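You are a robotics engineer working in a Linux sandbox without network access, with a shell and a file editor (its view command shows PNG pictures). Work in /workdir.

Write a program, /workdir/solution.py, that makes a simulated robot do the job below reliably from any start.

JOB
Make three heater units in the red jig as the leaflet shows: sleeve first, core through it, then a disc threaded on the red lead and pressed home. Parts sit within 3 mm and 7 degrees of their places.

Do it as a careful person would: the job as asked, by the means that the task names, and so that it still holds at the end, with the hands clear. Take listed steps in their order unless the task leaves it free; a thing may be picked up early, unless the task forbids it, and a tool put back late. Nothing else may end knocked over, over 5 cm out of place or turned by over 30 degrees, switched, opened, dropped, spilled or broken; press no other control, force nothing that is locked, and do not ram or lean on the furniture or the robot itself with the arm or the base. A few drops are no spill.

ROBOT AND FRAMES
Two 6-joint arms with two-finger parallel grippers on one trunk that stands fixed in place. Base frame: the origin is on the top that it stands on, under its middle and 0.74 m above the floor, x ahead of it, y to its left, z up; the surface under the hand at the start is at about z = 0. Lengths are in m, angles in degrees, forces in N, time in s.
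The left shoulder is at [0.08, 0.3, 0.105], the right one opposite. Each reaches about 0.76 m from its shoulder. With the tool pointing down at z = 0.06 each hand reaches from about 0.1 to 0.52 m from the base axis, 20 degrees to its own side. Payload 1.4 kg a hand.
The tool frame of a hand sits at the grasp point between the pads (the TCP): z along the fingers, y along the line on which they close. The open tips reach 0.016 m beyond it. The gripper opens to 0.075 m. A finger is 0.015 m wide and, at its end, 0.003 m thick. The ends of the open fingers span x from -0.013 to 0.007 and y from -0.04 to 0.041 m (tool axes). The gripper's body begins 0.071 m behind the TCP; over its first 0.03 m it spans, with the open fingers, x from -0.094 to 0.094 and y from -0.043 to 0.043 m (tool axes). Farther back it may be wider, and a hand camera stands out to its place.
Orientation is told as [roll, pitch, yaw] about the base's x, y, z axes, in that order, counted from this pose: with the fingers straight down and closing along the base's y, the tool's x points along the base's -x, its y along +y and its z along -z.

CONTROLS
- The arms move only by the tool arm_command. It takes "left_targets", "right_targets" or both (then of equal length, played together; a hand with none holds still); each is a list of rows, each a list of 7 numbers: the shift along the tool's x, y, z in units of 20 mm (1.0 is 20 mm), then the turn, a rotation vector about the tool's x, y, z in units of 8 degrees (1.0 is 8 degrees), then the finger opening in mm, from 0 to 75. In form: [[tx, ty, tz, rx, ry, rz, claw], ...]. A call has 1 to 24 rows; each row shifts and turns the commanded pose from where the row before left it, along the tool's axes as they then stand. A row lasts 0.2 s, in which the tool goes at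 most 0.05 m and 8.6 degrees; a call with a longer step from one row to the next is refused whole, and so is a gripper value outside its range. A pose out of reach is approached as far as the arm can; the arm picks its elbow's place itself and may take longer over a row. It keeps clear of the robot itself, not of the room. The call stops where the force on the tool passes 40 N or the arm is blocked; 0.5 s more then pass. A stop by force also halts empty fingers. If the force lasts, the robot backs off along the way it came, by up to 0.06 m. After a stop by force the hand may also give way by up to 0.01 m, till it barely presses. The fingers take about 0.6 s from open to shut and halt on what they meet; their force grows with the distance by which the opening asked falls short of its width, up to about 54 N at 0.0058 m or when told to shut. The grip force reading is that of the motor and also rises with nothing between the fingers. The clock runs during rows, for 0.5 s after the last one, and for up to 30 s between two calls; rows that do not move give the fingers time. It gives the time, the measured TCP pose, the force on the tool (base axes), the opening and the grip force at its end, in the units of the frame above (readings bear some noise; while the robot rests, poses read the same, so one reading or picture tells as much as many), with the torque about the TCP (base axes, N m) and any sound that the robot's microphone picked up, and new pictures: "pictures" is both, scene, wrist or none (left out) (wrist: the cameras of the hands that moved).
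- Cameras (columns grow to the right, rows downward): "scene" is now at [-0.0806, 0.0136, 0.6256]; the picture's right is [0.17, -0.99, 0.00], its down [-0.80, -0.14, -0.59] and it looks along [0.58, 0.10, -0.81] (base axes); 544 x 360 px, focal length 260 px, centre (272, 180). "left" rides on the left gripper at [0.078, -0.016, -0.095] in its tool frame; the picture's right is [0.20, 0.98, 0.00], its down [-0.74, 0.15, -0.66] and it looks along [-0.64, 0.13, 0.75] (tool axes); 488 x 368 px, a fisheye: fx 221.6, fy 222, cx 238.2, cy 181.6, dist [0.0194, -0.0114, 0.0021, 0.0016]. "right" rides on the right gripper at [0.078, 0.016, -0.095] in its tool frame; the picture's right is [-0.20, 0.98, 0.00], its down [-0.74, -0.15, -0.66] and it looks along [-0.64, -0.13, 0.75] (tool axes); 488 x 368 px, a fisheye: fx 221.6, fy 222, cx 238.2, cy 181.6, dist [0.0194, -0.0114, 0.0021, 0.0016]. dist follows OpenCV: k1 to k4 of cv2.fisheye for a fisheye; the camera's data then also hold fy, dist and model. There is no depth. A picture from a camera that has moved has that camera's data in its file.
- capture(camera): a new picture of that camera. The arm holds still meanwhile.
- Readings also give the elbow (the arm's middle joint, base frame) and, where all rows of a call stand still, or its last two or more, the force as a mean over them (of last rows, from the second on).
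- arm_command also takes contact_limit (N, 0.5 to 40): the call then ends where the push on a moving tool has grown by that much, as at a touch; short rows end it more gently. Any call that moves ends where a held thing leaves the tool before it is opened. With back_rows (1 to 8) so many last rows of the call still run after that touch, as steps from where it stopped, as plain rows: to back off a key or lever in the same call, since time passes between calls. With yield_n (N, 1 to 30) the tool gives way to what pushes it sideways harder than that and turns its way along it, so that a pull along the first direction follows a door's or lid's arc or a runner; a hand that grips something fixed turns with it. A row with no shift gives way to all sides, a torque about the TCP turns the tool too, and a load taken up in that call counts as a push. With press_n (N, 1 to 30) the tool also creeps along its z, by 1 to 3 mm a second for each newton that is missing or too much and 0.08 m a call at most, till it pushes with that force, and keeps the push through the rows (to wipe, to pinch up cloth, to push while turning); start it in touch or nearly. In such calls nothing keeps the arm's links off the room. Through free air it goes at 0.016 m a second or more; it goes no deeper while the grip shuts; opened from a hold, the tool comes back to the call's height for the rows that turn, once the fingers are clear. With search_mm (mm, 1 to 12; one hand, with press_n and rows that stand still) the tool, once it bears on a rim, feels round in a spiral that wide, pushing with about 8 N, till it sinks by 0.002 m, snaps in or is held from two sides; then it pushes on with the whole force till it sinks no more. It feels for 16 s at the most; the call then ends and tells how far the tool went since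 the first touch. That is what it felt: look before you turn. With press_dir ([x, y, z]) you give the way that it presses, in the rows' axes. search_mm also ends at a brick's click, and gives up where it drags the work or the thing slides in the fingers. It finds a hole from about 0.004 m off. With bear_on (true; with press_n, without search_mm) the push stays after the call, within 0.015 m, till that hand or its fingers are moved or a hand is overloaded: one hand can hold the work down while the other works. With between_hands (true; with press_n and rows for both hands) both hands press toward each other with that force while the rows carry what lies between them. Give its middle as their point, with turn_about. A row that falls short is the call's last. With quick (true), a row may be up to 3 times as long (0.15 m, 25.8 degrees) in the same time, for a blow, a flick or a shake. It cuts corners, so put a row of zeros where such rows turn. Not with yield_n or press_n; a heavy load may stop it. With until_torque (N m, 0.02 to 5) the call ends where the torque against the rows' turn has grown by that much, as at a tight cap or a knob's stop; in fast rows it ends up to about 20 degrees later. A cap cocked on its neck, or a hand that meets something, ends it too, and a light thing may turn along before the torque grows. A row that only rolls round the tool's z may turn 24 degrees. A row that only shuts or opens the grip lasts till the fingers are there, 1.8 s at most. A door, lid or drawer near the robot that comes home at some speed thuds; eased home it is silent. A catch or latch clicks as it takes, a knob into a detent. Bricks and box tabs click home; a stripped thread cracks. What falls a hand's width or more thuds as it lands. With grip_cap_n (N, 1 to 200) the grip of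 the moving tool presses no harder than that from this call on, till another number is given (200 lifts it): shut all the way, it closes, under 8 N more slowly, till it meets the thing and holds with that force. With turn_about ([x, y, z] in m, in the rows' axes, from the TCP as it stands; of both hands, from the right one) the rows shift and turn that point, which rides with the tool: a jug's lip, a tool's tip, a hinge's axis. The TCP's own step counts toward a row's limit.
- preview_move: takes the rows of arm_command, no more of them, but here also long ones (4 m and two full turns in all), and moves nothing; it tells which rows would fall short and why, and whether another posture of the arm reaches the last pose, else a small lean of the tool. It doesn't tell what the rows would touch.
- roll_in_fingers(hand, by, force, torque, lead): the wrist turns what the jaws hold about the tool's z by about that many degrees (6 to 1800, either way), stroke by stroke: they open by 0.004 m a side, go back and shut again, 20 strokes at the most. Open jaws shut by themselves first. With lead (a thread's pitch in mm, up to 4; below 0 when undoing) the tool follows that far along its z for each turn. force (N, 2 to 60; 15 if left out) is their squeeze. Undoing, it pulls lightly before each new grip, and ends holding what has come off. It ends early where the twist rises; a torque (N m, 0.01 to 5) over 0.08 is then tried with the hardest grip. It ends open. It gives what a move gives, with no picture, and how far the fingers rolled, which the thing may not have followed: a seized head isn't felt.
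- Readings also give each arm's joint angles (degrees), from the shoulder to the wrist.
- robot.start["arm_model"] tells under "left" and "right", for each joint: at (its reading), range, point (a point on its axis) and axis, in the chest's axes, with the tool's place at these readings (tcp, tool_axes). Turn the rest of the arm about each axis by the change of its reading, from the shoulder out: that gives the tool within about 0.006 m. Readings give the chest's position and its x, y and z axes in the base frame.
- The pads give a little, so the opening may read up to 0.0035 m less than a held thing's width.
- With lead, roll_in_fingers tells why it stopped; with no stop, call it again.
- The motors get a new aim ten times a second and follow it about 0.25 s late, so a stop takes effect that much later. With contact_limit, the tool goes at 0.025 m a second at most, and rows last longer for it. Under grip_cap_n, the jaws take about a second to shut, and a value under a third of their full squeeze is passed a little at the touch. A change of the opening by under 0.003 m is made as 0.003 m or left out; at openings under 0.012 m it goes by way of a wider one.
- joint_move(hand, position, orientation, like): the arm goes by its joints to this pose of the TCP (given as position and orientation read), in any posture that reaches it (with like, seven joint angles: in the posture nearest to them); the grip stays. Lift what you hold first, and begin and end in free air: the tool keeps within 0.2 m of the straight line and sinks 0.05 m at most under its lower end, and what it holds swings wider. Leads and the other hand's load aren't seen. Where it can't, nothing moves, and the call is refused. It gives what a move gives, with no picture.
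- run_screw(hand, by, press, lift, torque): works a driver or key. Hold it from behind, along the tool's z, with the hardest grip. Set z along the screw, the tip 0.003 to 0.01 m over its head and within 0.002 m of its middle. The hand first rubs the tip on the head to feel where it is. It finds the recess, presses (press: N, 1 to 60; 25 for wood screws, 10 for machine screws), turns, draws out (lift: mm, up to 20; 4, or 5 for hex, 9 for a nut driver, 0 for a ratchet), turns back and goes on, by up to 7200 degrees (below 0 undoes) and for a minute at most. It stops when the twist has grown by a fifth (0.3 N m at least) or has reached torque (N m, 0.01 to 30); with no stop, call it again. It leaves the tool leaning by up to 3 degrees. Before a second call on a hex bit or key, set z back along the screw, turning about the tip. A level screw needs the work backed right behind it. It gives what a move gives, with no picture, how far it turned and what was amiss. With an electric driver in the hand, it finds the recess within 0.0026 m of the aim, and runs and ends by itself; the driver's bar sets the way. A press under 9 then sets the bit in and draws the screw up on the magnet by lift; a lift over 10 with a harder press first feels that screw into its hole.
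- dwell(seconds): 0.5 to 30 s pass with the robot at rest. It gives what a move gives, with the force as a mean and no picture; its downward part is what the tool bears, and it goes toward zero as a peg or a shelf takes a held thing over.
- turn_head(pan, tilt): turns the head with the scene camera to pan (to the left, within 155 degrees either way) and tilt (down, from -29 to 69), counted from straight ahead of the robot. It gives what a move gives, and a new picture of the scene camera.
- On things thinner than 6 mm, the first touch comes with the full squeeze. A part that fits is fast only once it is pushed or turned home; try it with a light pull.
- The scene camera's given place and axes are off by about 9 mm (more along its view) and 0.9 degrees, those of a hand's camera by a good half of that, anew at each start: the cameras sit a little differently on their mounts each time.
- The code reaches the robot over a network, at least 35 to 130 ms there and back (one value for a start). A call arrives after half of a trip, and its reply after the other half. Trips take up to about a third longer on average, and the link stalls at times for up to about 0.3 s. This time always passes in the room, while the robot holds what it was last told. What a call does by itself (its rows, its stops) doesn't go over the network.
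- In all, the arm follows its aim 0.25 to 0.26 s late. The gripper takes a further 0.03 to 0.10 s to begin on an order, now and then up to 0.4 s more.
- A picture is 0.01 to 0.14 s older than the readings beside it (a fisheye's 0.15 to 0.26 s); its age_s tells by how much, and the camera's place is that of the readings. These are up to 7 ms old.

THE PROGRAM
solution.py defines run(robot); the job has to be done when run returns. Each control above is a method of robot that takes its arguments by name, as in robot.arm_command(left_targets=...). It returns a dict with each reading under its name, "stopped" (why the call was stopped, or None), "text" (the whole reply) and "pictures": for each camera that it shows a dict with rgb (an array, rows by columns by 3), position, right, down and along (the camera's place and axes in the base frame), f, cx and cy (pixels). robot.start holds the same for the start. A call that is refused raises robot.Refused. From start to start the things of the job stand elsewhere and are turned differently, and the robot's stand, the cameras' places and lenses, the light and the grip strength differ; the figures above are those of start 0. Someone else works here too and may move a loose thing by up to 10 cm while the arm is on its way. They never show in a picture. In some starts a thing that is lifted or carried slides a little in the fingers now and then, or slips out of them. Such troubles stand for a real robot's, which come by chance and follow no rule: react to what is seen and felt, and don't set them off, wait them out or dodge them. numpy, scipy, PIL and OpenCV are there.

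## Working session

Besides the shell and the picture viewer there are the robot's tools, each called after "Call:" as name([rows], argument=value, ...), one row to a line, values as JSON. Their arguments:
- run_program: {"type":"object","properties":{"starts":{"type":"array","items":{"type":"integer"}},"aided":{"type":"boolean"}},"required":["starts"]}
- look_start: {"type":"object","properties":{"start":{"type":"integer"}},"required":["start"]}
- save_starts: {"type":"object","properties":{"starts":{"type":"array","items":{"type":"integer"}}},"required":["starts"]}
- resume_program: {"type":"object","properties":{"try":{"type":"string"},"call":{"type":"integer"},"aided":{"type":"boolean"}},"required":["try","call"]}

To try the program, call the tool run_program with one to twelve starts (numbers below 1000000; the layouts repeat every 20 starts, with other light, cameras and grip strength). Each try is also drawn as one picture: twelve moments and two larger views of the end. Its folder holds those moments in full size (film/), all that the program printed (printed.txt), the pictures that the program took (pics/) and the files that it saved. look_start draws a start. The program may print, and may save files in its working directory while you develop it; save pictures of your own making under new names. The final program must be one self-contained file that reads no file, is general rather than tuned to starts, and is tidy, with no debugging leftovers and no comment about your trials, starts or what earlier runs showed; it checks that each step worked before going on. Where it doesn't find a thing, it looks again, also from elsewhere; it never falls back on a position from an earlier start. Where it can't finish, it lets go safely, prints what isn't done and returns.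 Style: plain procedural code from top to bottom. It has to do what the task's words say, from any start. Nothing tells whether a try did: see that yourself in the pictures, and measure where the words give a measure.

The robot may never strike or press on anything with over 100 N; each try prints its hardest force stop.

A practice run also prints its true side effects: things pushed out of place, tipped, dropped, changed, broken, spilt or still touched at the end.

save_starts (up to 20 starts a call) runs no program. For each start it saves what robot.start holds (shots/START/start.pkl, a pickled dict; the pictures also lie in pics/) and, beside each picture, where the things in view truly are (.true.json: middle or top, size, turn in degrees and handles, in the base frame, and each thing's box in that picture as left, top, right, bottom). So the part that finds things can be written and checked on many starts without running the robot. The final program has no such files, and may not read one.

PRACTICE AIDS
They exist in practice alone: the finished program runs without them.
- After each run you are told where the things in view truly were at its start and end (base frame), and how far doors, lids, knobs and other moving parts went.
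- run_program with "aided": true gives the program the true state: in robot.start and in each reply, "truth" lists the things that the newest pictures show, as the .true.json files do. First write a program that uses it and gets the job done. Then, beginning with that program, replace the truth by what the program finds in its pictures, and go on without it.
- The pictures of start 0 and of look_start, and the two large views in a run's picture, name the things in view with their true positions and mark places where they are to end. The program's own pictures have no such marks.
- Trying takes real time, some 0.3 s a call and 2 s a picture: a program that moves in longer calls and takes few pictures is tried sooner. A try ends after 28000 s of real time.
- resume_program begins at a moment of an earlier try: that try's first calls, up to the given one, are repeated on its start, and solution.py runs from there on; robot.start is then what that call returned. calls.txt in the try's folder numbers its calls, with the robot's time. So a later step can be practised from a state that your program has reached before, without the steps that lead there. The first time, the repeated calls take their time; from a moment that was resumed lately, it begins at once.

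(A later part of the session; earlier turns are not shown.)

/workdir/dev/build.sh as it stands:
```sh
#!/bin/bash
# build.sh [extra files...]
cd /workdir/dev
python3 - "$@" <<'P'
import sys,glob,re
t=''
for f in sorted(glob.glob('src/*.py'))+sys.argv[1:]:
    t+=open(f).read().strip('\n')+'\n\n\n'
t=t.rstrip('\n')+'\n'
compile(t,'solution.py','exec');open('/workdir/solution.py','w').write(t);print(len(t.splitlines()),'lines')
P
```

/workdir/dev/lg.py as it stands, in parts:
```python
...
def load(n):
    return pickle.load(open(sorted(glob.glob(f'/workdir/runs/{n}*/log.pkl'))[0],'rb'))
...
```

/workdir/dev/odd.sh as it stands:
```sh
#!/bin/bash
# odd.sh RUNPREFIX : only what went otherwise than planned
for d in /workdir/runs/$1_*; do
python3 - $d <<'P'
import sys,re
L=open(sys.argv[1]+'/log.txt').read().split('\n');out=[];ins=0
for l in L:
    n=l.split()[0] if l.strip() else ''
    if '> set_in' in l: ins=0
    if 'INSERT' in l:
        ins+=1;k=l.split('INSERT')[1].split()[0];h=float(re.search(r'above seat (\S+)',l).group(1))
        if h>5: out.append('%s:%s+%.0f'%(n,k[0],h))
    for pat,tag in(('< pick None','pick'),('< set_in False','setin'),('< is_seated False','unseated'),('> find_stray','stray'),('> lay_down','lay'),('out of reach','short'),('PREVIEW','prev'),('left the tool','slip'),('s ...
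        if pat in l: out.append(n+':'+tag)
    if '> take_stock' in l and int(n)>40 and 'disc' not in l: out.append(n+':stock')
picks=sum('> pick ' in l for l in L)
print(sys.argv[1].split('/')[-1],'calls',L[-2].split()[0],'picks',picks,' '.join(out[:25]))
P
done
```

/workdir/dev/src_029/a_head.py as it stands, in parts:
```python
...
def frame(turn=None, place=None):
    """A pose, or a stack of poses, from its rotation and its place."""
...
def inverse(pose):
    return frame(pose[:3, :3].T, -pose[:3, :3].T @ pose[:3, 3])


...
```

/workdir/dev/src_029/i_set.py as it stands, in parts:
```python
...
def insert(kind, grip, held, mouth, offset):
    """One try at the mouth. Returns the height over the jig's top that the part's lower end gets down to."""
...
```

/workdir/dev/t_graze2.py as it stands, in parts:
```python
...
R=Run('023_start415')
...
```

View /workdir/runs/030_start5015/film.png

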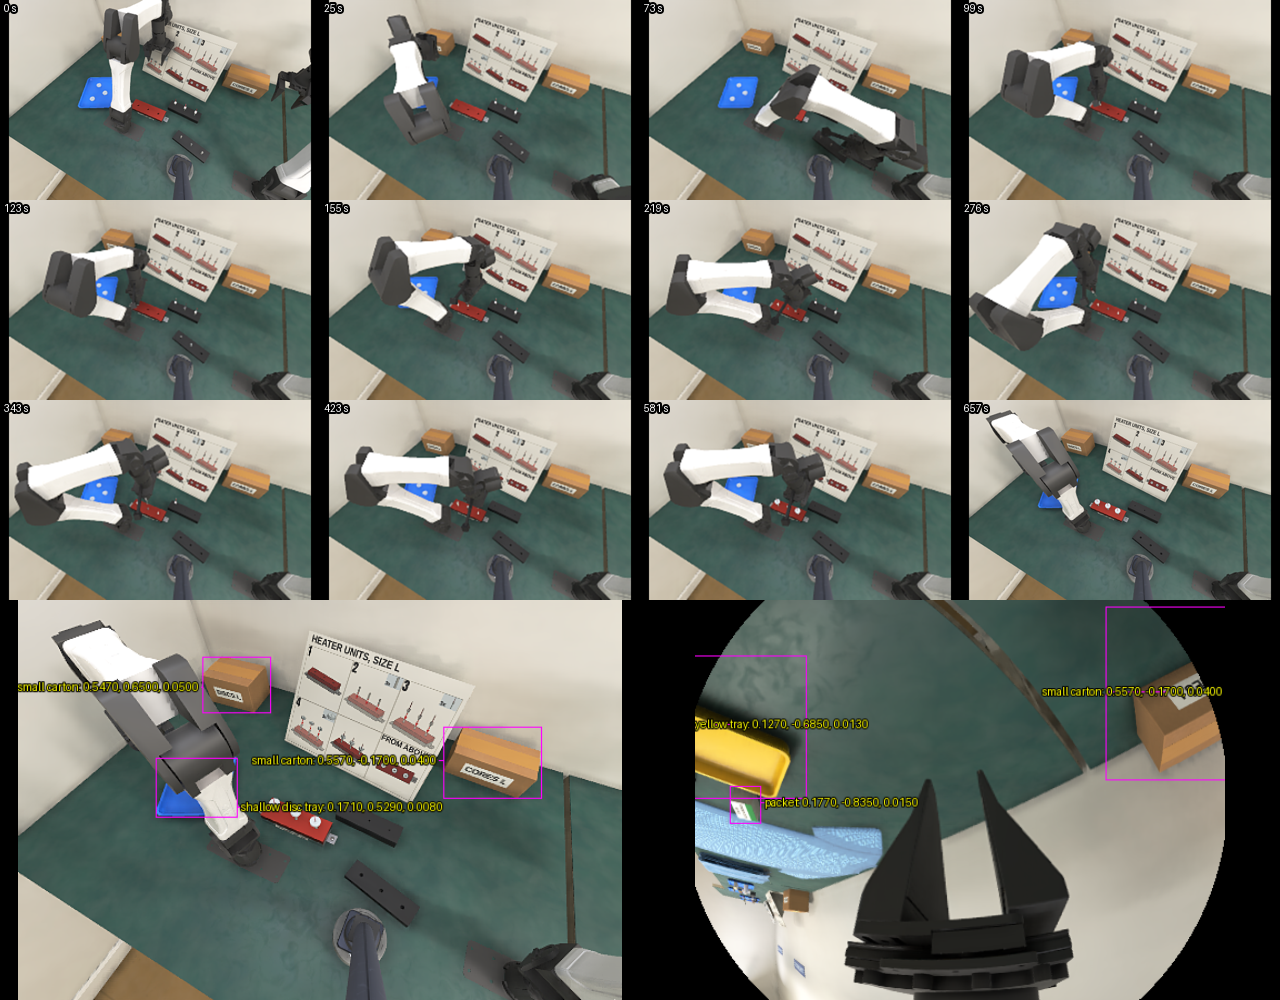

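Call:
run_program(starts=[81240,92351,103462,114573,125684,136795,147806,158917,269028,370139,481250,592365])

```text
start 81240: the program ran to its end; ended at 612 s after 658 calls; force stops 0; side effects: none; picture: runs/032_start81240/film.png
truly, at the start (base frame, m): large sleeve middle [0.334, -0.19, 0.019], turned -123.0 degrees; large core middle [0.476, -0.094, 0.047], turned -120.0 degrees; large sleeve middle [0.306, -0.234, 0.019], turned -123.0 degrees; large core middle [0.454, -0.141, 0.047], turned -111.0 degrees; large sleeve middle [0.278, -0.278, 0.019], turned -123.0 degrees; large core middle [0.435, -0.189, 0.047], turned -102.0 degrees; large disc middle [0.296, 0.24, 0.008], turned -66.0 degrees; large disc middle [0.356, 0.204, 0.008], turned -66.0 degrees; large disc middle [0.385, 0.27, 0.008], turned -66.0 degrees; shallow disc tray middle [0.348, 0.234, 0.008], turned -64.0 degrees; sleeve holder middle [0.306, -0.234, 0.008], turned -123.0 degrees; core holder middle [0.455, -0.142, 0.013], turned -113.0 degrees; small carton middle [0.697, 0.4, 0.05], turned -86.0 degrees; leaflet middle [0.64, -0.07, 0.133], turned -95.0 degrees; small carton middle [0.707, -0.42, 0.04], turned -93.0 degrees
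truly, at the end (base frame, m): large sleeve middle [0.327, -0.02, 0.031], turned -90.0 degrees; large core middle [0.326, -0.019, 0.046], turned -90.0 degrees; large sleeve middle [0.327, -0.075, 0.031], turned -92.0 degrees; large core middle [0.326, -0.074, 0.046], turned 179.0 degrees; large sleeve middle [0.327, 0.035, 0.031], turned -83.0 degrees; large core middle [0.328, 0.034, 0.047], turned -85.0 degrees; large disc middle [0.328, 0.034, 0.061], turned -65.0 degrees; large disc middle [0.325, -0.074, 0.061], turned -46.0 degrees; large disc middle [0.325, -0.018, 0.061], turned -65.0 degrees; sleeve holder middle [0.306, -0.234, 0.008], turned -123.0 degrees; shallow disc tray middle [0.349, 0.233, 0.008], turned -63.0 degrees; core holder middle [0.455, -0.142, 0.013], turned -113.0 degrees; small carton middle [0.697, 0.4, 0.05], turned -86.0 degrees; small carton middle [0.707, -0.42, 0.04], turned -93.0 degrees
Unit 1 is done.
Unit 2 is done.
Unit 3 is done.

start 92351: the program ran to its end; ended at 689 s after 685 calls; force stops 0; side effects: none; picture: runs/032_start92351/film.png
truly, at the start (base frame, m): large core middle [0.425, 0.028, 0.047], turned -97.0 degrees; large core middle [0.423, -0.024, 0.047], turned -88.0 degrees; large core middle [0.425, -0.076, 0.047], turned -79.0 degrees; large disc middle [0.263, 0.427, 0.008], turned -118.0 degrees; large disc middle [0.272, 0.357, 0.008], turned -118.0 degrees; large disc middle [0.341, 0.375, 0.008], turned -118.0 degrees; shallow disc tray middle [0.29, 0.381, 0.008], turned -116.0 degrees; leaflet middle [0.578, 0.212, 0.133], turned -90.0 degrees; small carton middle [0.607, -0.22, 0.04], turned -93.0 degrees; core holder middle [0.424, -0.025, 0.013], turned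 -90.0 degrees; small carton middle [0.597, 0.6, 0.05], turned -86.0 degrees; sleeve holder middle [0.152, 0.041, 0.008], turned -57.0 degrees
truly, at the end (base frame, m): large sleeve middle [0.227, 0.235, 0.031], turned 49.0 degrees; large core middle [0.226, 0.181, 0.047], turned -95.0 degrees; large sleeve middle [0.227, 0.125, 0.031], turned 60.0 degrees; large core middle [0.228, 0.235, 0.047], turned 0.0 degrees; large sleeve middle [0.227, 0.18, 0.031], turned 41.0 degrees; large core middle [0.228, 0.125, 0.047], turned -76.0 degrees; large disc middle [0.226, 0.182, 0.061], turned -97.0 degrees; large disc middle [0.228, 0.125, 0.061], turned -136.0 degrees; large disc middle [0.229, 0.235, 0.061], turned -146.0 degrees; shallow disc tray middle [0.29, 0.381, 0.008], turned -116.0 degrees; yellow tray middle [0.177, -0.735, 0.013], turned -90.0 degrees; small carton middle [0.607, -0.22, 0.04], turned -93.0 degrees; small carton middle [0.597, 0.6, 0.05], turned -86.0 degrees
Unit 1 is done.
Unit 2 is done.
Unit 3 is done.

start 103462: the program ran to its end; ended at 691 s after 682 calls; force stops 0; side effects: none; picture: runs/032_start103462/film.png
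truly, at the start (base frame, m): large sleeve middle [0.368, -0.18, 0.019], turned -121.0 degrees; large core middle [0.48, -0.168, 0.047], turned -99.0 degrees; large sleeve middle [0.341, -0.225, 0.019], turned -121.0 degrees; large core middle [0.477, -0.22, 0.047], turned -90.0 degrees; large sleeve middle [0.315, -0.269, 0.019], turned -121.0 degrees; large core middle [0.477, -0.272, 0.047], turned -81.0 degrees; large disc middle [0.243, 0.231, 0.008], turned -86.0 degrees; large disc middle [0.287, 0.176, 0.008], turned -86.0 degrees; large disc middle [0.336, 0.228, 0.008], turned -86.0 degrees; sleeve holder middle [0.341, -0.225, 0.008], turned -121.0 degrees; core holder middle [0.478, -0.22, 0.013], turned -92.0 degrees; shallow disc tray middle [0.29, 0.207, 0.008], turned -84.0 degrees; small carton middle [0.697, 0.4, 0.05], turned -86.0 degrees; small carton middle [0.707, -0.42, 0.04], turned -93.0 degrees; leaflet middle [0.669, -0.062, 0.133], turned -87.0 degrees
truly, at the end (base frame, m): large sleeve middle [0.327, 0.035, 0.031], turned -90.0 degrees; large core middle [0.326, 0.036, 0.046], turned -90.0 degrees; large sleeve middle [0.327, -0.075, 0.031], turned -90.0 degrees; large core middle [0.326, -0.076, 0.046], turned -90.0 degrees; large sleeve middle [0.327, -0.02, 0.031], turned -89.0 degrees; large core middle [0.328, -0.019, 0.046], turned -88.0 degrees; large disc middle [0.325, 0.037, 0.061], turned -97.0 degrees; large disc middle [0.325, -0.077, 0.061], turned -135.0 degrees; large disc middle [0.328, -0.018, 0.061], turned -24.0 degrees; sleeve holder middle [0.341, -0.225, 0.008], turned -121.0 degrees; shallow disc tray middle [0.29, 0.206, 0.008], turned -84.0 degrees; core holder middle [0.477, -0.221, 0.013], turned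 -92.0 degrees; small carton middle [0.697, 0.4, 0.05], turned -86.0 degrees; small carton middle [0.707, -0.42, 0.04], turned -93.0 degrees
Unit 1 is done.
Unit 2 is done.
Unit 3 is done.

start 114573: the program ran to its end; ended at 587 s after 627 calls; force stops 0; side effects: none; picture: runs/032_start114573/film.png
truly, at the start (base frame, m): large core middle [0.518, -0.146, 0.047], turned -94.0 degrees; large core middle [0.522, -0.25, 0.047], turned -76.0 degrees; large disc middle [0.36, 0.279, 0.008], turned -95.0 degrees; large disc middle [0.395, 0.217, 0.008], turned -95.0 degrees; large disc middle [0.451, 0.261, 0.008], turned -95.0 degrees; shallow disc tray middle [0.402, 0.247, 0.008], turned -93.0 degrees; core holder middle [0.519, -0.198, 0.013], turned -87.0 degrees; sleeve holder middle [0.202, -0.148, 0.008], turned -69.0 degrees; small carton middle [0.697, 0.4, 0.05], turned -86.0 degrees; small carton middle [0.707, -0.42, 0.04], turned -93.0 degrees; leaflet middle [0.665, -0.02, 0.133], turned -89.0 degrees
truly, at the end (base frame, m): large sleeve middle [0.327, 0.035, 0.031], turned -90.0 degrees; large core middle [0.326, 0.036, 0.046], turned -90.0 degrees; large sleeve middle [0.327, -0.02, 0.031], turned -88.0 degrees; large core middle [0.326, -0.074, 0.046], turned -90.0 degrees; large sleeve middle [0.327, -0.075, 0.031], turned -90.0 degrees; large core middle [0.328, -0.019, 0.046], turned -89.0 degrees; large disc middle [0.328, -0.018, 0.061], turned -95.0 degrees; large disc middle [0.325, 0.037, 0.061], turned -96.0 degrees; large disc middle [0.325, -0.073, 0.061], turned -86.0 degrees; shallow disc tray middle [0.402, 0.247, 0.008], turned -93.0 degrees; sleeve holder middle [0.202, -0.149, 0.008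], turned -68.0 degrees; core holder middle [0.519, -0.199, 0.013], turned -87.0 degrees; small carton middle [0.697, 0.4, 0.05], turned -86.0 degrees; small carton middle [0.707, -0.42, 0.04], turned -93.0 degrees
Unit 1 is done.
Unit 2 is done.
Unit 3 is done.

start 125684: the program ran to its end; ended at 598 s after 645 calls; force stops 0; side effects: none; picture: runs/032_start125684/film.png
truly, at the start (base frame, m): large core middle [0.494, -0.065, 0.047], turned -105.0 degrees; large core middle [0.484, -0.116, 0.047], turned -96.0 degrees; large core middle [0.478, -0.167, 0.047], turned -87.0 degrees; large disc middle [0.225, 0.36, 0.008], turned -56.0 degrees; large disc middle [0.29, 0.334, 0.008], turned -56.0 degrees; large disc middle [0.307, 0.403, 0.008], turned -56.0 degrees; shallow disc tray middle [0.278, 0.362, 0.008], turned -54.0 degrees; core holder middle [0.485, -0.117, 0.013], turned -98.0 degrees; leaflet middle [0.656, 0.143, 0.133], turned -86.0 degrees; small carton middle [0.707, -0.32, 0.04], turned -93.0 degrees; sleeve holder middle [0.179, -0.059, 0.008], turned -54.0 degrees; small carton middle [0.697, 0.5, 0.05], turned -86.0 degrees
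truly, at the end (base frame, m): large sleeve middle [0.327, 0.025, 0.031], turned -81.0 degrees; large core middle [0.326, 0.081, 0.046], turned -80.0 degrees; large sleeve middle [0.327, 0.08, 0.031], turned -81.0 degrees; large core middle [0.326, 0.134, 0.046], turned -81.0 degrees; large sleeve middle [0.327, 0.135, 0.031], turned -81.0 degrees; large core middle [0.328, 0.026, 0.047], turned -81.0 degrees; large disc middle [0.325, 0.134, 0.061], turned -116.0 degrees; large disc middle [0.328, 0.026, 0.061], turned -66.0 degrees; large disc middle [0.326, 0.082, 0.061], turned -76.0 degrees; shallow disc tray middle [0.278, 0.362, 0.008], turned -54.0 degrees; core holder middle [0.485, -0.116, 0.013], turned -99.0 degrees; sleeve holder middle [0.18, -0.059, 0.008], turned -54.0 degrees; small carton middle [0.697, 0.5, 0.05], turned -86.0 degrees; yellow tray middle [0.277, -0.835, 0.013], turned -90.0 degrees; small carton middle [0.707, -0.32, 0.04], turned -93.0 degrees
Unit 1 is done.
Unit 2 is done.
Unit 3 is done.

start 136795: the program ran to its end; ended at 645 s after 638 calls; force stops 0; side effects: none; picture: runs/032_start136795/film.png
truly, at the start (base frame, m): leaflet middle [0.482, 0.179, 0.133], turned -99.0 degrees; small carton middle [0.557, -0.17, 0.04], turned -93.0 degrees; core holder middle [0.25, 0.068, 0.013], turned -94.0 degrees; shallow disc tray middle [0.171, 0.529, 0.008], turned -64.0 degrees; small carton middle [0.547, 0.65, 0.05], turned -86.0 degrees; sleeve holder middle [0.107, -0.012, 0.008], turned -104.0 degrees
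truly, at the end (base frame, m): large sleeve middle [0.177, 0.175, 0.031], turned -91.0 degrees; large core middle [0.176, 0.231, 0.046], turned -91.0 degrees; large sleeve middle [0.177, 0.23, 0.031], turned -45.0 degrees; large core middle [0.176, 0.176, 0.046], turned -91.0 degrees; large sleeve middle [0.177, 0.285, 0.031], turned 9.0 degrees; large core middle [0.178, 0.286, 0.046], turned 10.0 degrees; large disc middle [0.179, 0.286, 0.061], turned -124.0 degrees; large disc middle [0.175, 0.232, 0.061], turned -124.0 degrees; large disc middle [0.175, 0.177, 0.061], turned -124.0 degrees; shallow disc tray middle [0.171, 0.529, 0.008], turned -64.0 degrees; yellow tray middle [0.127, -0.685, 0.013], turned -90.0 degrees; small carton middle [0.557, -0.17, 0.04], turned -93.0 degrees; small carton middle [0.547, 0.65, 0.05], turned -86.0 degrees; packet middle [0.177, -0.835, 0.015], turned -76.0 degrees
Unit 1 is done.
Unit 2 is done.
Unit 3 is done.

start 147806: the program ran to its end; ended at 798 s after 764 calls; force stops 0; side effects: none; picture: runs/032_start147806/film.png
truly, at the start (base frame, m): large core middle [0.521, -0.154, 0.047], turned -117.0 degrees; large sleeve middle [0.254, -0.212, 0.019], turned -86.0 degrees; large sleeve middle [0.257, -0.264, 0.019], turned -86.0 degrees; large core middle [0.486, -0.251, 0.047], turned -99.0 degrees; large disc middle [0.288, 0.208, 0.008], turned -66.0 degrees; large disc middle [0.348, 0.172, 0.008], turned -66.0 degrees; large disc middle [0.377, 0.237, 0.008], turned -66.0 degrees; shallow disc tray middle [0.341, 0.201, 0.008], turned -64.0 degrees; core holder middle [0.502, -0.203, 0.013], turned -110.0 degrees; sleeve holder middle [0.254, -0.212, 0.008], turned -86.0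 degrees; small carton middle [0.697, 0.4, 0.05], turned -86.0 degrees; small carton middle [0.707, -0.42, 0.04], turned -93.0 degrees; leaflet middle [0.673, -0.035, 0.133], turned -92.0 degrees
truly, at the end (base frame, m): large sleeve middle [0.327, -0.02, 0.031], turned -90.0 degrees; large core middle [0.328, -0.019, 0.047], turned -90.0 degrees; large sleeve middle [0.327, 0.035, 0.031], turned -90.0 degrees; large core middle [0.326, -0.074, 0.047], turned -90.0 degrees; large sleeve middle [0.327, -0.075, 0.031], turned -82.0 degrees; large core middle [0.328, 0.034, 0.047], turned 179.0 degrees; large disc middle [0.326, -0.074, 0.061], turned -53.0 degrees; large disc middle [0.328, 0.034, 0.061], turned -62.0 degrees; large disc middle [0.329, -0.019, 0.061], turned -56.0 degrees; sleeve holder middle [0.254, -0.212, 0.008], turned -86.0 degrees; shallow disc tray middle [0.341, 0.201, 0.008], turned -64.0 degrees; core holder middle [0.502, -0.203, 0.013], turned -110.0 degrees; small carton middle [0.697, 0.4, 0.05], turned -86.0 degrees; small carton middle [0.707, -0.42, 0.04], turned -93.0 degrees
Unit 1 is done.
Unit 2 is done.
Unit 3 is done.

start 158917: the program ran to its end; ended at 658 s after 654 calls; force stops 0; side effects: none; picture: runs/032_start158917/film.png
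truly, at the start (base frame, m): large sleeve middle [0.352, -0.149, 0.019], turned -76.0 degrees; large core middle [0.516, -0.075, 0.047], turned -93.0 degrees; large sleeve middle [0.365, -0.199, 0.019], turned -76.0 degrees; large core middle [0.518, -0.127, 0.047], turned -84.0 degrees; large sleeve middle [0.378, -0.25, 0.019], turned -76.0 degrees; large disc middle [0.341, 0.322, 0.008], turned -94.0 degrees; large disc middle [0.376, 0.261, 0.008], turned -94.0 degrees; shallow disc tray middle [0.384, 0.29, 0.008], turned -92.0 degrees; sleeve holder middle [0.365, -0.199, 0.008], turned -76.0 degrees; core holder middle [0.519, -0.127, 0.013], turned -86.0 degrees; small carton middle [0.707, -0.32, 0.04], turned -93.0 degrees; leaflet middle [0.674, 0.11, 0.133], turned -90.0 degrees; small carton middle [0.697, 0.5, 0.05], turned -86.0 degrees
truly, at the end (base frame, m): large sleeve middle [0.327, 0.025, 0.031], turned -78.0 degrees; large core middle [0.328, 0.08, 0.047], turned -80.0 degrees; large sleeve middle [0.327, 0.08, 0.031], turned -75.0 degrees; large core middle [0.329, 0.136, 0.046], turned -80.0 degrees; large sleeve middle [0.327, 0.135, 0.031], turned -76.0 degrees; large core middle [0.327, 0.026, 0.047], turned -80.0 degrees; large disc middle [0.329, 0.08, 0.061], turned -97.0 degrees; large disc middle [0.327, 0.027, 0.061], turned -85.0 degrees; large disc middle [0.329, 0.136, 0.061], turned -107.0 degrees; shallow disc tray middle [0.383, 0.29, 0.008], turned -92.0 degrees; sleeve holder middle [0.365, -0.199, 0.008], turned -76.0 degrees; core holder middle [0.519, -0.127, 0.013], turned -86.0 degrees; small carton middle [0.697, 0.5, 0.05], turned -86.0 degrees; yellow tray middle [0.277, -0.835, 0.013], turned -90.0 degrees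; small carton middle [0.707, -0.32, 0.04], turned -93.0 degrees
Unit 1 is done.
Unit 2 is done.
Unit 3 is done.

start 269028: the program ran to its end; ended at 646 s after 649 calls; force stops 0; side effects: none; picture: runs/032_start269028/film.png
truly, at the start (base frame, m): large core middle [0.369, 0.117, 0.047], turned -98.0 degrees; large core middle [0.366, 0.066, 0.047], turned -89.0 degrees; large core middle [0.367, 0.014, 0.047], turned -80.0 degrees; large disc middle [0.237, 0.537, 0.008], turned -120.0 degrees; large disc middle [0.242, 0.467, 0.008], turned -120.0 degrees; large disc middle [0.312, 0.482, 0.008], turned -120.0 degrees; leaflet middle [0.526, 0.214, 0.133], turned -85.0 degrees; core holder middle [0.367, 0.065, 0.013], turned -91.0 degrees; small carton middle [0.607, -0.17, 0.04], turned -93.0 degrees; shallow disc tray middle [0.262, 0.49, 0.008], turned -118.0 degrees; sleeve holder middle [0.16, 0.015, 0.008], turned -74.0 degrees; small carton middle [0.597, 0.65, 0.05], turned -86.0 degrees
truly, at the end (base frame, m): large sleeve middle [0.227, 0.175, 0.031], turned -60.0 degrees; large core middle [0.228, 0.284, 0.046], turned -71.0 degrees; large sleeve middle [0.227, 0.23, 0.031], turned 56.0 degrees; large core middle [0.226, 0.175, 0.047], turned -91.0 degrees; large sleeve middle [0.227, 0.285, 0.031], turned 91.0 degrees; large core middle [0.228, 0.229, 0.047], turned -80.0 degrees; large disc middle [0.229, 0.283, 0.061], turned 39.0 degrees; large disc middle [0.225, 0.176, 0.061], turned -163.0 degrees; large disc middle [0.228, 0.228, 0.061], turned -162.0 degrees; shallow disc tray middle [0.262, 0.49, 0.008], turned -118.0 degrees; yellow tray middle [0.177, -0.685, 0.013], turned -90.0 degrees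; small carton middle [0.607, -0.17, 0.04], turned -93.0 degrees; packet middle [0.227, -0.835, 0.015], turned -76.0 degrees; small carton middle [0.597, 0.65, 0.05], turned -86.0 degrees
Unit 1 is done.
Unit 2 is done.
Unit 3 is done.

start 370139: the program ran to its end; ended at 606 s after 659 calls; force stops 0; side effects: none; picture: runs/032_start370139/film.png
truly, at the start (base frame, m): large core middle [0.405, -0.002, 0.047], turned -107.0 degrees; large core middle [0.394, -0.053, 0.047], turned -98.0 degrees; large core middle [0.386, -0.104, 0.047], turned -89.0 degrees; large disc middle [0.259, 0.302, 0.008], turned -72.0 degrees; large disc middle [0.315, 0.259, 0.008], turned -72.0 degrees; large disc middle [0.35, 0.321, 0.008], turned -72.0 degrees; shallow disc tray middle [0.31, 0.289, 0.008], turned -70.0 degrees; sleeve holder middle [0.231, -0.174, 0.008], turned -99.0 degrees; leaflet middle [0.643, 0.168, 0.133], turned -90.0 degrees; core holder middle [0.395, -0.054, 0.013], turned -100.0 degrees; small carton middle [0.707, -0.32, 0.04], turned -93.0 degrees; small carton middle [0.697, 0.5, 0.05], turned -86.0 degrees
truly, at the end (base frame, m): large sleeve middle [0.327, 0.025, 0.031], turned -74.0 degrees; large core middle [0.328, 0.026, 0.046], turned -74.0 degrees; large sleeve middle [0.327, 0.135, 0.031], turned -91.0 degrees; large core middle [0.326, 0.134, 0.046], turned -90.0 degrees; large sleeve middle [0.327, 0.08, 0.031], turned -82.0 degrees; large core middle [0.326, 0.081, 0.046], turned -80.0 degrees; large disc middle [0.329, 0.026, 0.061], turned -93.0 degrees; large disc middle [0.326, 0.082, 0.061], turned -63.0 degrees; large disc middle [0.325, 0.134, 0.061], turned -83.0 degrees; shallow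 disc tray middle [0.31, 0.289, 0.008], turned -70.0 degrees; sleeve holder middle [0.231, -0.175, 0.008], turned -99.0 degrees; core holder middle [0.395, -0.054, 0.013], turned -100.0 degrees; small carton middle [0.697, 0.5, 0.05], turned -86.0 degrees; yellow tray middle [0.277, -0.835, 0.013], turned -90.0 degrees; leaflet middle [0.643, 0.168, 0.133], turned -90.0 degrees; small carton middle [0.707, -0.32, 0.04], turned -93.0 degrees
Unit 1 is done.
Unit 2 is done.
Unit 3 is done.

start 481250: the program ran to its end; ended at 888 s after 883 calls; force stops 0; side effects: none; picture: runs/032_start481250/film.png
truly, at the start (base frame, m): large sleeve middle [0.303, -0.124, 0.019], turned -91.0 degrees; large core middle [0.472, -0.051, 0.047], turned -106.0 degrees; large sleeve middle [0.301, -0.176, 0.019], turned -91.0 degrees; large core middle [0.463, -0.102, 0.047], turned -97.0 degrees; large sleeve middle [0.3, -0.228, 0.019], turned -91.0 degrees; large core middle [0.456, -0.154, 0.047], turned -88.0 degrees; large disc middle [0.264, 0.327, 0.008], turned -80.0 degrees; large disc middle [0.309, 0.383, 0.008], turned -80.0 degrees; shallow disc tray middle [0.264, 0.357, 0.008], turned -78.0 degrees; sleeve holder middle [0.301, -0.176, 0.008], turned -91.0 degrees; core holder middle [0.463, -0.103, 0.013], turned -99.0 degrees; small carton middle [0.707, -0.32, 0.04], turned -93.0 degrees; leaflet middle [0.641, 0.026, 0.133], turned -88.0 degrees; small carton middle [0.697, 0.5, 0.05], turned -86.0 degrees
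truly, at the end (base frame, m): large sleeve middle [0.327, 0.135, 0.031], turned -75.0 degrees; large core middle [0.329, 0.135, 0.046], turned -92.0 degrees; large sleeve middle [0.327, 0.025, 0.031], turned -74.0 degrees; large core middle [0.328, 0.079, 0.046], turned -90.0 degrees; large sleeve middle [0.327, 0.08, 0.031], turned -90.0 degrees; large core middle [0.329, 0.026, 0.046], turned -75.0 degrees; large disc middle [0.329, 0.135, 0.061], turned -63.0 degrees; large disc middle [0.329, 0.026, 0.061], turned -88.0 degrees; large disc middle [0.328, 0.078, 0.061], turned -159.0 degrees; shallow disc tray middle [0.264, 0.358, 0.008], turned -79.0 degrees; sleeve holder middle [0.301, -0.176, 0.008], turned -91.0 degrees; core holder middle [0.463, -0.103, 0.013], turned -99.0 degrees; yellow tray middle [0.277, -0.835, 0.013], turned -90.0 degrees; small carton middle [0.697, 0.5, 0.05], turned -86.0 degrees; small carton middle [0.707, -0.32, 0.04], turned -93.0 degrees
Unit 1 is done.
Unit 2 is done.
Unit 3 is done.

start 592365: the program ran to its end; ended at 678 s after 709 calls; force stops 0; side effects: none; picture: runs/032_start592365/film.png
truly, at the start (base frame, m): large core middle [0.365, 0.132, 0.047], turned -107.0 degrees; large core middle [0.354, 0.081, 0.047], turned -98.0 degrees; large core middle [0.347, 0.029, 0.047], turned -89.0 degrees; leaflet middle [0.52, 0.219, 0.133], turned -89.0 degrees; small carton middle [0.557, -0.17, 0.04], turned -93.0 degrees; core holder middle [0.355, 0.08, 0.013], turned -100.0 degrees; shallow disc tray middle [0.102, 0.504, 0.008], turned -91.0 degrees; small carton middle [0.547, 0.65, 0.05], turned -86.0 degrees; sleeve holder middle [0.103, 0.012, 0.008], turned -102.0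 degrees
truly, at the end (base frame, m): large sleeve middle [0.177, 0.175, 0.031], turned -91.0 degrees; large core middle [0.177, 0.286, 0.047], turned -60.0 degrees; large sleeve middle [0.177, 0.23, 0.031], turned -35.0 degrees; large core middle [0.178, 0.176, 0.047], turned -91.0 degrees; large sleeve middle [0.177, 0.285, 0.031], turned -4.0 degrees; large core middle [0.178, 0.231, 0.047], turned -80.0 degrees; large disc middle [0.178, 0.231, 0.061], turned -148.0 degrees; large disc middle [0.177, 0.287, 0.061], turned -83.0 degrees; large disc middle [0.178, 0.177, 0.061], turned -164.0 degrees; shallow disc tray middle [0.102, 0.504, 0.008], turned -91.0 degrees; yellow tray middle [0.127, -0.685, 0.013], turned -90.0 degrees; small carton middle [0.557, -0.17, 0.04], turned -93.0 degrees; small carton middle [0.547, 0.65, 0.05], turned -86.0 degrees; packet middle [0.177, -0.835, 0.015], turned -76.0 degrees
Unit 1 is done.
Unit 2 is done.
Unit 3 is done.
```

```bash
cd /workdir; for r in 032_start147806 032_start481250; do echo $r; ls runs/$r/pics/*.png | wc -l; ls runs/$r/pics | head -3; python3 - $r <<'P'
import sys,glob,json,numpy as np
fs=sorted(glob.glob(f'/workdir/runs/{sys.argv[1]}/pics/*.json'));last=None;out=[]
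for f in fs:
    if 'true' in f: continue
    d=json.load(open(f));p=np.array(d['position'])+0.11*np.array(d['along']);n=f.split('/')[-1][:-5]
    if last is None or np.linalg.norm(p[:2]-last[:2])>0.075: out.append('%s(%.2f,%.2f,%.2f)'%(n.replace('_right','R').replace('_left','L'),*p));last=p
print(' '.join(out))
P
done
```

```text
032_start147806
134
000_left.json
000_left.png
000_right.json
000L(0.39,0.30,0.14) 000R(0.39,-0.30,0.14) 000_scene(0.00,-0.06,0.57) 001L(0.39,0.30,0.14) 002R(0.39,-0.30,0.14) 007L(0.28,0.44,0.19) 014R(0.28,-0.45,0.19) 017_scene(0.00,-0.06,0.57) 025L(0.31,0.00,0.15) 033R(0.23,-0.22,0.15) 036R(0.46,-0.21,0.15) 043R(0.24,-0.16,0.09) 056R(0.32,-0.03,0.11) 109R(0.24,-0.22,0.09) 127R(0.31,0.03,0.11) 179R(0.24,-0.26,0.09) 191R(0.31,-0.08,0.11) 246R(0.49,-0.20,0.12) 260R(0.31,-0.07,0.14) 314R(0.51,-0.15,0.12) 329R(0.31,-0.02,0.14) 391R(0.47,-0.25,0.13) 406R(0.38,-0.10,0.24) 410R(0.32,0.03,0.13) 417R(0.47,-0.21,0.15) 420R(0.36,-0.12,0.15) 440L(0.35,-0.04,0.15) 451R(0.38,-0.14,0.15) 479R(0.26,-0.24,0.09) 494R(0.46,-0.21,0.15) 497R(0.24,-0.25,0.15) 539R(0.30,0.04,0.13) 588L(0.33,0.22,0.15) 617L(0.32,-0.03,0.14) 657L(0.31,0.21,0.15) 695L(0.30,-0.08,0.15) 737L(0.33,0.17,0.08) 767L(0.33,0.03,0.15)
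032_start481250
129
000_left.json
000_left.png
000_right.json
000L(0.39,0.30,0.14) 000R(0.39,-0.30,0.14) 000_scene(-0.05,0.05,0.52) 001L(0.39,0.30,0.14) 002R(0.39,-0.30,0.14) 007L(0.28,0.45,0.19) 014R(0.28,-0.45,0.19) 017_scene(-0.05,0.05,0.52) 025L(0.29,0.12,0.15) 034R(0.25,-0.17,0.15) 038R(0.40,-0.10,0.15) 044R(0.29,-0.12,0.10) 058R(0.31,0.13,0.11) 122R(0.29,-0.17,0.09) 135R(0.30,0.03,0.12) 193R(0.28,-0.23,0.10) 214R(0.31,0.08,0.11) 265R(0.45,-0.10,0.13) 280R(0.31,0.08,0.14) 346L(0.46,-0.04,0.13) 361L(0.31,0.14,0.14) 441R(0.44,-0.16,0.13) 452R(0.31,0.02,0.15) 512L(0.25,0.36,0.15) 736L(0.32,0.14,0.16) 783L(0.29,0.38,0.08) 813L(0.32,0.09,0.16) 861L(0.26,0.33,0.08) 890L(0.32,0.02,0.16)
```

```bash
cd /workdir; python3 - <<'P'
import glob,cv2,numpy as np
def tile(f):
    im=cv2.imread(f)[20:300,70:420];im=cv2.resize(im,(250,200),interpolation=cv2.INTER_AREA)
    cv2.putText(im,f.split('/')[-1][:-4],(3,14),0,0.5,(0,255,255),1);return im
def pick(run,a,b): return [f for f in sorted(glob.glob(f'runs/{run}/pics/*.png')) if a<=int(f.split('/')[-1][:3])<=b]
A=pick('032_start147806',395,590);B=pick('032_start481250',512,736)
print([f.split('/')[-1][:3] for f in A]);print([f.split('/')[-1][:3] for f in B])
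A=[A[i] for i in np.linspace(0,len(A)-2,10).round().astype(int)];B=[B[i] for i in np.linspace(0,len(B)-1,10).round().astype(int)]
T=[tile(f) for f in A+B]
cv2.imwrite('v/a.png',np.vstack([np.hstack(T[i:i+5]) for i in range(0,20,5)]))
P
```

```text
['396', '398', '406', '410', '413', '417', '420', '425', '428', '435', '440', '443', '451', '456', '459', '467', '469', '472', '479', '481', '494', '497', '501', '507', '509', '511', '525', '530', '533', '539', '541', '548', '553', '577', '582', '588']
['512', '517', '520', '541', '546', '553', '576', '583', '590', '595', '600', '608', '629', '636', '644', '649', '662', '669', '697', '702', '706', '717', '723', '730', '736']
```

View /workdir/v/a.png

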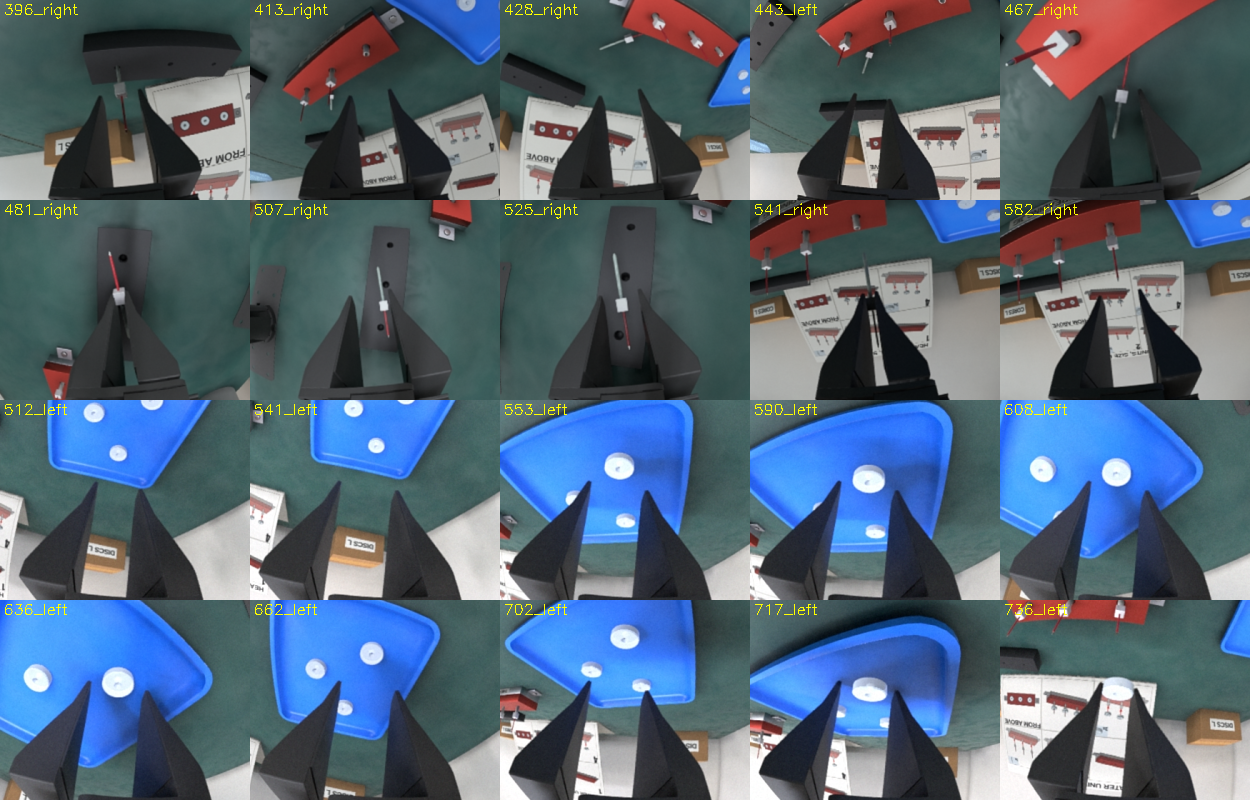

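```bash
cd /workdir/dev; ./build.sh debug.py
```

```text
1741 lines
```

Call:
run_program(starts=[481250], aided=true)

```text
start 481250: the program ran to its end; ended at 695 s after 678 calls; force stops 0; side effects: none; picture: runs/033_start481250/film.png
truly, at the start (base frame, m): large sleeve middle [0.303, -0.124, 0.019], turned -91.0 degrees; large core middle [0.472, -0.051, 0.047], turned -106.0 degrees; large sleeve middle [0.301, -0.176, 0.019], turned -91.0 degrees; large core middle [0.463, -0.102, 0.047], turned -97.0 degrees; large sleeve middle [0.3, -0.228, 0.019], turned -91.0 degrees; large core middle [0.456, -0.154, 0.047], turned -88.0 degrees; large disc middle [0.264, 0.327, 0.008], turned -80.0 degrees; large disc middle [0.309, 0.383, 0.008], turned -80.0 degrees; shallow disc tray middle [0.264, 0.357, 0.008], turned -78.0 degrees; sleeve holder middle [0.301, -0.176, 0.008], turned -91.0 degrees; core holder middle [0.463, -0.103, 0.013], turned -99.0 degrees; small carton middle [0.707, -0.32, 0.04], turned -93.0 degrees; leaflet middle [0.641, 0.026, 0.133], turned -88.0 degrees; small carton middle [0.697, 0.5, 0.05], turned -86.0 degrees
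truly, at the end (base frame, m): large sleeve middle [0.327, 0.135, 0.031], turned -55.0 degrees; large core middle [0.328, 0.134, 0.046], turned -95.0 degrees; large sleeve middle [0.327, 0.08, 0.031], turned -90.0 degrees; large core middle [0.326, 0.079, 0.047], turned -90.0 degrees; large sleeve middle [0.327, 0.025, 0.031], turned -75.0 degrees; large core middle [0.328, 0.025, 0.047], turned -75.0 degrees; large disc middle [0.329, 0.134, 0.061], turned -133.0 degrees; large disc middle [0.329, 0.026, 0.061], turned -87.0 degrees; large disc middle [0.325, 0.079, 0.061], turned -98.0 degrees; shallow disc tray middle [0.264, 0.357, 0.008], turned -78.0 degrees; sleeve holder middle [0.301, -0.176, 0.008], turned -91.0 degrees; core holder middle [0.463, -0.103, 0.013], turned -99.0 degrees; small carton middle [0.697, 0.5, 0.05], turned -86.0 degrees; yellow tray middle [0.277, -0.835, 0.013], turned -90.0 degrees; small carton middle [0.707, -0.32, 0.04], turned -93.0 degrees
Unit 1 is done.
Unit 2 is done.
Unit 3 is done.
calls 628 time 695.1 cpu 38
```

```bash
cd /workdir/dev; ./build.sh >/dev/null; ./odd.sh 033; f=../runs/033_start481250/log.txt; n=$(grep -n "> take_stock disc" $f | head -1 | cut -d: -f1); sed -n "$n,\$p" $f | grep -v -E "^ *[0-9]+ +[0-9.]+ +\. " | head -42 | cut -c1-175; python3 - <<'P'
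import glob,json,numpy as np
for f in sorted(glob.glob('/workdir/runs/032_start481250/pics/*left.json')):
    n=int(f.split('/')[-1][:3])
    if 512<=n<=736: print(n,'%.1f'%(json.load(open(f))['position'][2]*1e3),end='; ')
P
```

```text
033_start481250 calls 628 picks 9 415:prev
411 470.6 > take_stock disc
411 470.6   > survey left tray
415 481.8     spot tray [<284.0 368.0 16.0|y-165.0 z0.0,0.0> 0.6371]
415 481.8   < survey pic415
415 481.8   fit pic415 disc step [1.35 2.39 0.85] [ 1.36 -0.98 -0.02] sh 0.77 seen 1.00 sw 0.38 sc 43
415 481.8   fit pic415 disc step [ 0.99 -0.47 -0.86] [ 0.12 -0.03 -0.01] sh 0.83 seen 1.00 sw 0.23 sc 51
415 481.8   fit pic415 disc step [ 2.79  1.85 -0.87] [ 0.28  0.02 -0.03] sh 0.90 seen 1.00 sw 0.16 sc 57
415 481.8 > choose_grip disc [0 1 2]
415 481.8   PREVIEW left hand would fall short: row 16 (row 16: the arm would meet the robot's body; short by 0.007 m and 0.0 degrees; no clear posture reaches 
415 481.8 < choose_grip {cost:9.615 hand:left source:<213.3 380.4 4.8|y-0.0 z-1.0,-1.4> pick:[39.97 5] hole:0 set:[-12.79 5]}
415 481.8 > pick disc {cost:9.615 hand:left source:<213.3 380.4 4.8|y-0.0 z-1.0,-1.4> pick:[39.97 5] hole:0 set:[-12.79 5]}
417 488.0   fit pic417 disc step [ 2.01  2.33 -0.66] [ 0.63 -0.18 -0.03] sh 0.82 seen 1.00 sw 0.28 sc 50
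417 488.0   fit pic417 disc step [ 5.22 -0.09 -3.4 ] [ 0.76  0.48 -0.02] sh 0.86 seen 1.00 sw 0.10 sc 51
419 489.7   fit pic419 disc step [ 0.77  0.49 -0.04] [ 0.47  0.05 -0.02] sh 0.80 seen 1.00 sw 0.34 sc 48
428 497.2   fit pic428 disc step [ 0.33 -0.94 -0.01] [0.53 0.25 0.  ] sh 0.75 seen 1.00 sw 0.00 sc 41
430 498.3   fit pic430 disc step [ 0.41 -0.04 -0.  ] [0.43 0.32 0.  ] sh 0.76 seen 1.00 sw 0.08 sc 42
435 503.6 < pick <2.2 0.0 18.5|y180.0 z-4.8,-0.0>
435 503.6 > set_in disc {cost:9.615 hand:left source:<216.2 381.4 5.5|y0.0 z0.3,-0.4> pick:[39.97 5] hole:0 set:[-12.79 5]} <2.2 0.0 18.5|y180.0 z-4.8,-0.0>
438 510.9   fit pic438 block_shape step [ 4.55  0.7  -4.98] [0.19 1.51 5.54] sh 0.97 seen 1.00 sw 0.42 sc 112
438 510.9   fit pic438 block_shape step [ 2.72  2.33 -2.65] [ 0.23  1.53 -0.23] sh 0.97 seen 1.00 sw 0.42 sc 114
440 512.5   fit pic440 block_shape step [ 0.11 -0.63 -0.25] [ 0.41 -0.09 -0.1 ] sh 0.96 seen 1.00 sw 0.40 sc 113
440 512.5   fit pic440 block_shape step [-1.78  1.47 -1.28] [ 0.41 -0.08 -0.33] sh 0.96 seen 1.00 sw 0.40 sc 113
440 512.5   fit pic440 core step [0.58 0.45 0.05] [-0.14  0.46 -0.25] sh 0.81 seen 1.00 sw 0.41 sc 47
440 512.5   fit pic440 disc step [ 0.92 -0.01 -0.67] [ 1.41 -3.32  0.  ] sh 0.86 seen 0.72 sw -0.34 sc 30
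440 512.5   HOLD disc d [ 1.21  0.12 -0.66] [ 1.41 -3.32  0.  ] true [328. 133.] z111 tilt 2
448 519.3   fit pic448 block_shape step [-0.43  0.32 -0.11] [-0.04 -0.08  0.06] sh 0.91 seen 1.00 sw 0.33 sc 104
452 522.1   fit pic452 block_shape step [-0.58  0.83  0.14] [-0.03 -0.02  0.13] sh 0.89 seen 0.98 sw 0.31 sc 98
455 524.0   fit pic455 block_shape step [ 0.64 -0.59 -0.09] [0.12 0.14 0.05] sh 0.89 seen 1.00 sw 0.37 sc 99
457 525.1   fit pic457 block_shape step [ 0.46 -0.75 -0.15] [-0.05 -0.07 -0.21] sh 0.89 seen 1.00 sw 0.31 sc 101
474 539.6   !! arm_command None heard: snap
477 541.7   fit pic477 block_shape step [-0.68  1.01 -0.78] [ 0.13 -0.03 -0.12] sh 0.76 seen 0.94 sw 0.18 sc 85
477 541.7   INSERT disc offset [0. 0. 0.] above seat 0.3 set [-12.79 5] miss [ 0.38 -0.58] F [ 1.5 -0.8 12.6] true [328. 135.] z56 tilt 3
477 541.7 < set_in True
480 546.9 > is_seated disc {cost:9.615 hand:left source:<216.2 381.4 5.5|y0.0 z0.3,-0.4> pick:[39.97 5] hole:0 set:[-12.79 5]}
481 546.9   fit pic481 block_shape step [-0.25 -1.38  1.71] [-0.34  0.5   0.29] sh 0.92 seen 1.00 sw 0.40 sc 106
481 546.9   fit pic481 block_shape step [-2.15  0.71 -0.66] [-0.34  0.53 -0.14] sh 0.92 seen 1.00 sw 0.40 sc 106
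481 546.9   fit pic481 disc step [ 1.1  -0.27  0.1 ] [-0.04  3.81 -0.03] sh 0.77 seen 1.00 sw 0.43 sc 40
481 546.9 < is_seated True
481 546.9 > choose_grip disc [1 2]
481 546.9 < choose_grip {cost:0.7324 hand:left source:<265.0 331.5 3.1|y-0.0 z-0.0,-0.1> pick:[9.985 15] hole:2 set:[2.865 15]}
481 546.9 > pick disc {cost:0.7324 hand:left source:<265.0 331.5 3.1|y-0.0 z-0.0,-0.1> pick:[9.985 15] hole:2 set:[2.865 15]}
483 552.2   fit pic483 disc step [0.74 1.54 0.62] [-0.04 -0.33  0.  ] sh 0.83 seen 1.00 sw 0.37 sc 51
512 202.9; 517 151.7; 520 125.0; 541 226.4; 546 157.4; 553 121.1; 576 89.9; 583 103.5; 590 104.2; 595 226.0; 600 177.7; 608 138.6; 629 108.4; 636 122.4; 644 122.4; 649 225.6; 662 178.0; 669 138.4; 697 213.5; 702 115.3; 706 79.1; 717 62.7; 723 63.7; 730 63.7; 736 194.0; 
```

```bash
cd /workdir/dev; python3 - <<'P'
import glob,json,numpy as np,sys
sys.path.insert(0,'/workdir');import solution as S
from scipy.spatial.transform import Rotation as R
def eye(f):
    d=json.load(open(f));return S.frame(R.from_matrix(np.c_[d['right'],d['down'],d['along']]).as_matrix(),d['position'])
import pickle
D=pickle.load(open('/workdir/runs/033_start481250/dbg.pkl','rb'))
for run,a,b in(('032',512,736),('033',440,470)):
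  P=f'/workdir/runs/{run}_start481250/pics/'
  e0=eye(P+'000_left.json');t0=S.frame(S.FINGERS_DOWN,[0.398,0.298,0.131]);M=S.inverse(t0)@e0
  for f in sorted(glob.glob(P+'*left.json')):
    n=int(f.split('/')[-1][:3])
    if a<=n<=b:
        T=eye(f)@S.inverse(M);ang=R.from_matrix(T[:3,:3]@S.FINGERS_DOWN).as_euler('ZYX',degrees=True)
        print(run,n,np.round(T[:3,3]*1e3),np.round(ang))
P
sed -n 520,542p ../runs/032_start481250/calls.txt | awk '{printf "%s:%s:%s ",$1,$2,substr($4,1,3)}'
```

```text
032 512 [253. 367. 145.] [ 20. -20.  -2.]
032 517 [215. 382.  73.] [10. -7. -1.]
032 520 [213. 381.  46.] [10. -7. -1.]
032 541 [255. 359. 169.] [ 17. -20.  -2.]
032 546 [212. 385.  96.] [-10. -17.   0.]
032 553 [209. 384.  60.] [-10. -18.   0.]
032 576 [211. 384.  28.] [-10. -18.   0.]
032 583 [209. 384.  42.] [-10. -18.   0.]
032 590 [210. 382.  43.] [-10. -18.   0.]
032 595 [253. 364. 168.] [ 19. -20.  -2.]
032 600 [213. 377.  97.] [40. -6. -2.]
032 608 [214. 383.  58.] [40. -6. -2.]
032 629 [216. 382.  28.] [40. -6. -2.]
032 636 [215. 382.  42.] [40. -6. -2.]
032 644 [215. 382.  42.] [40. -6. -2.]
032 649 [255. 356. 168.] [ 16. -20.  -2.]
032 662 [214. 380.  99.] [20. -7. -2.]
032 669 [213. 382.  59.] [20. -7. -1.]
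032 697 [252. 361. 155.] [ 18. -20.  -2.]
032 702 [207. 385.  82.] [-20. -32.   1.]
032 706 [206. 386.  46.] [-20. -32.   1.]
032 717 [206. 385.  29.] [-20. -32.   0.]
032 723 [205. 387.  30.] [-20. -32.   1.]
032 730 [204. 388.  30.] [-20. -32.   1.]
032 736 [325. 142. 157.] [ -2. -31.  -3.]
520:545.4:arm 521:546.2:arm 522:547.0:arm 523:547.9:arm 524:548.7:arm 525:549.6:arm 526:550.4:arm 527:551.3:arm 528:552.1:arm 529:553.4:arm 530:553.5:cap 531:554.9:arm 532:555.7:arm 533:556.6:arm 534:557.4:arm 535:558.3:arm 536:559.1:arm 537:559.2:cap 538:560.2:arm 539:561.1:arm 540:561.9:arm 541:562.7:arm 542:563.6:arm 
```

```bash
cd /workdir; sed -n 500,508p runs/032_start481250/calls.txt; cat > solution.py <<'P'
import numpy as np
from scipy.spatial.transform import Rotation
def run(robot):
    r=robot.start
    print(r["left_position"],r["left_orientation"],r["left_force"])
    R=Rotation.from_euler("xyz",r["left_orientation"],degrees=True).as_matrix()@np.diag([-1.,1,-1])
    s=R.T@np.array([0,0,-0.002])/0.02
    for k in range(14):
        r=robot.arm_command(left_targets=[[*map(float,s),0,0,0,40]],pictures="none")
        extra=[l for l in r['text'].split('\n') if not l.startswith(('left_','right_','left joints allow','right joints allow','time','chest','head','truth'))]
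        print(k,r["left_position"],r["left_force"],r["stopped"],' '.join(extra)[:260])
P
```

```text
500 528.7 s arm_command
501 528.8 s capture
502 530.7 s arm_command
503 531.5 s arm_command
504 532.3 s arm_command
505 533.2 s arm_command
506 534.0 s arm_command
507 534.9 s arm_command
508 535.1 s capture
```

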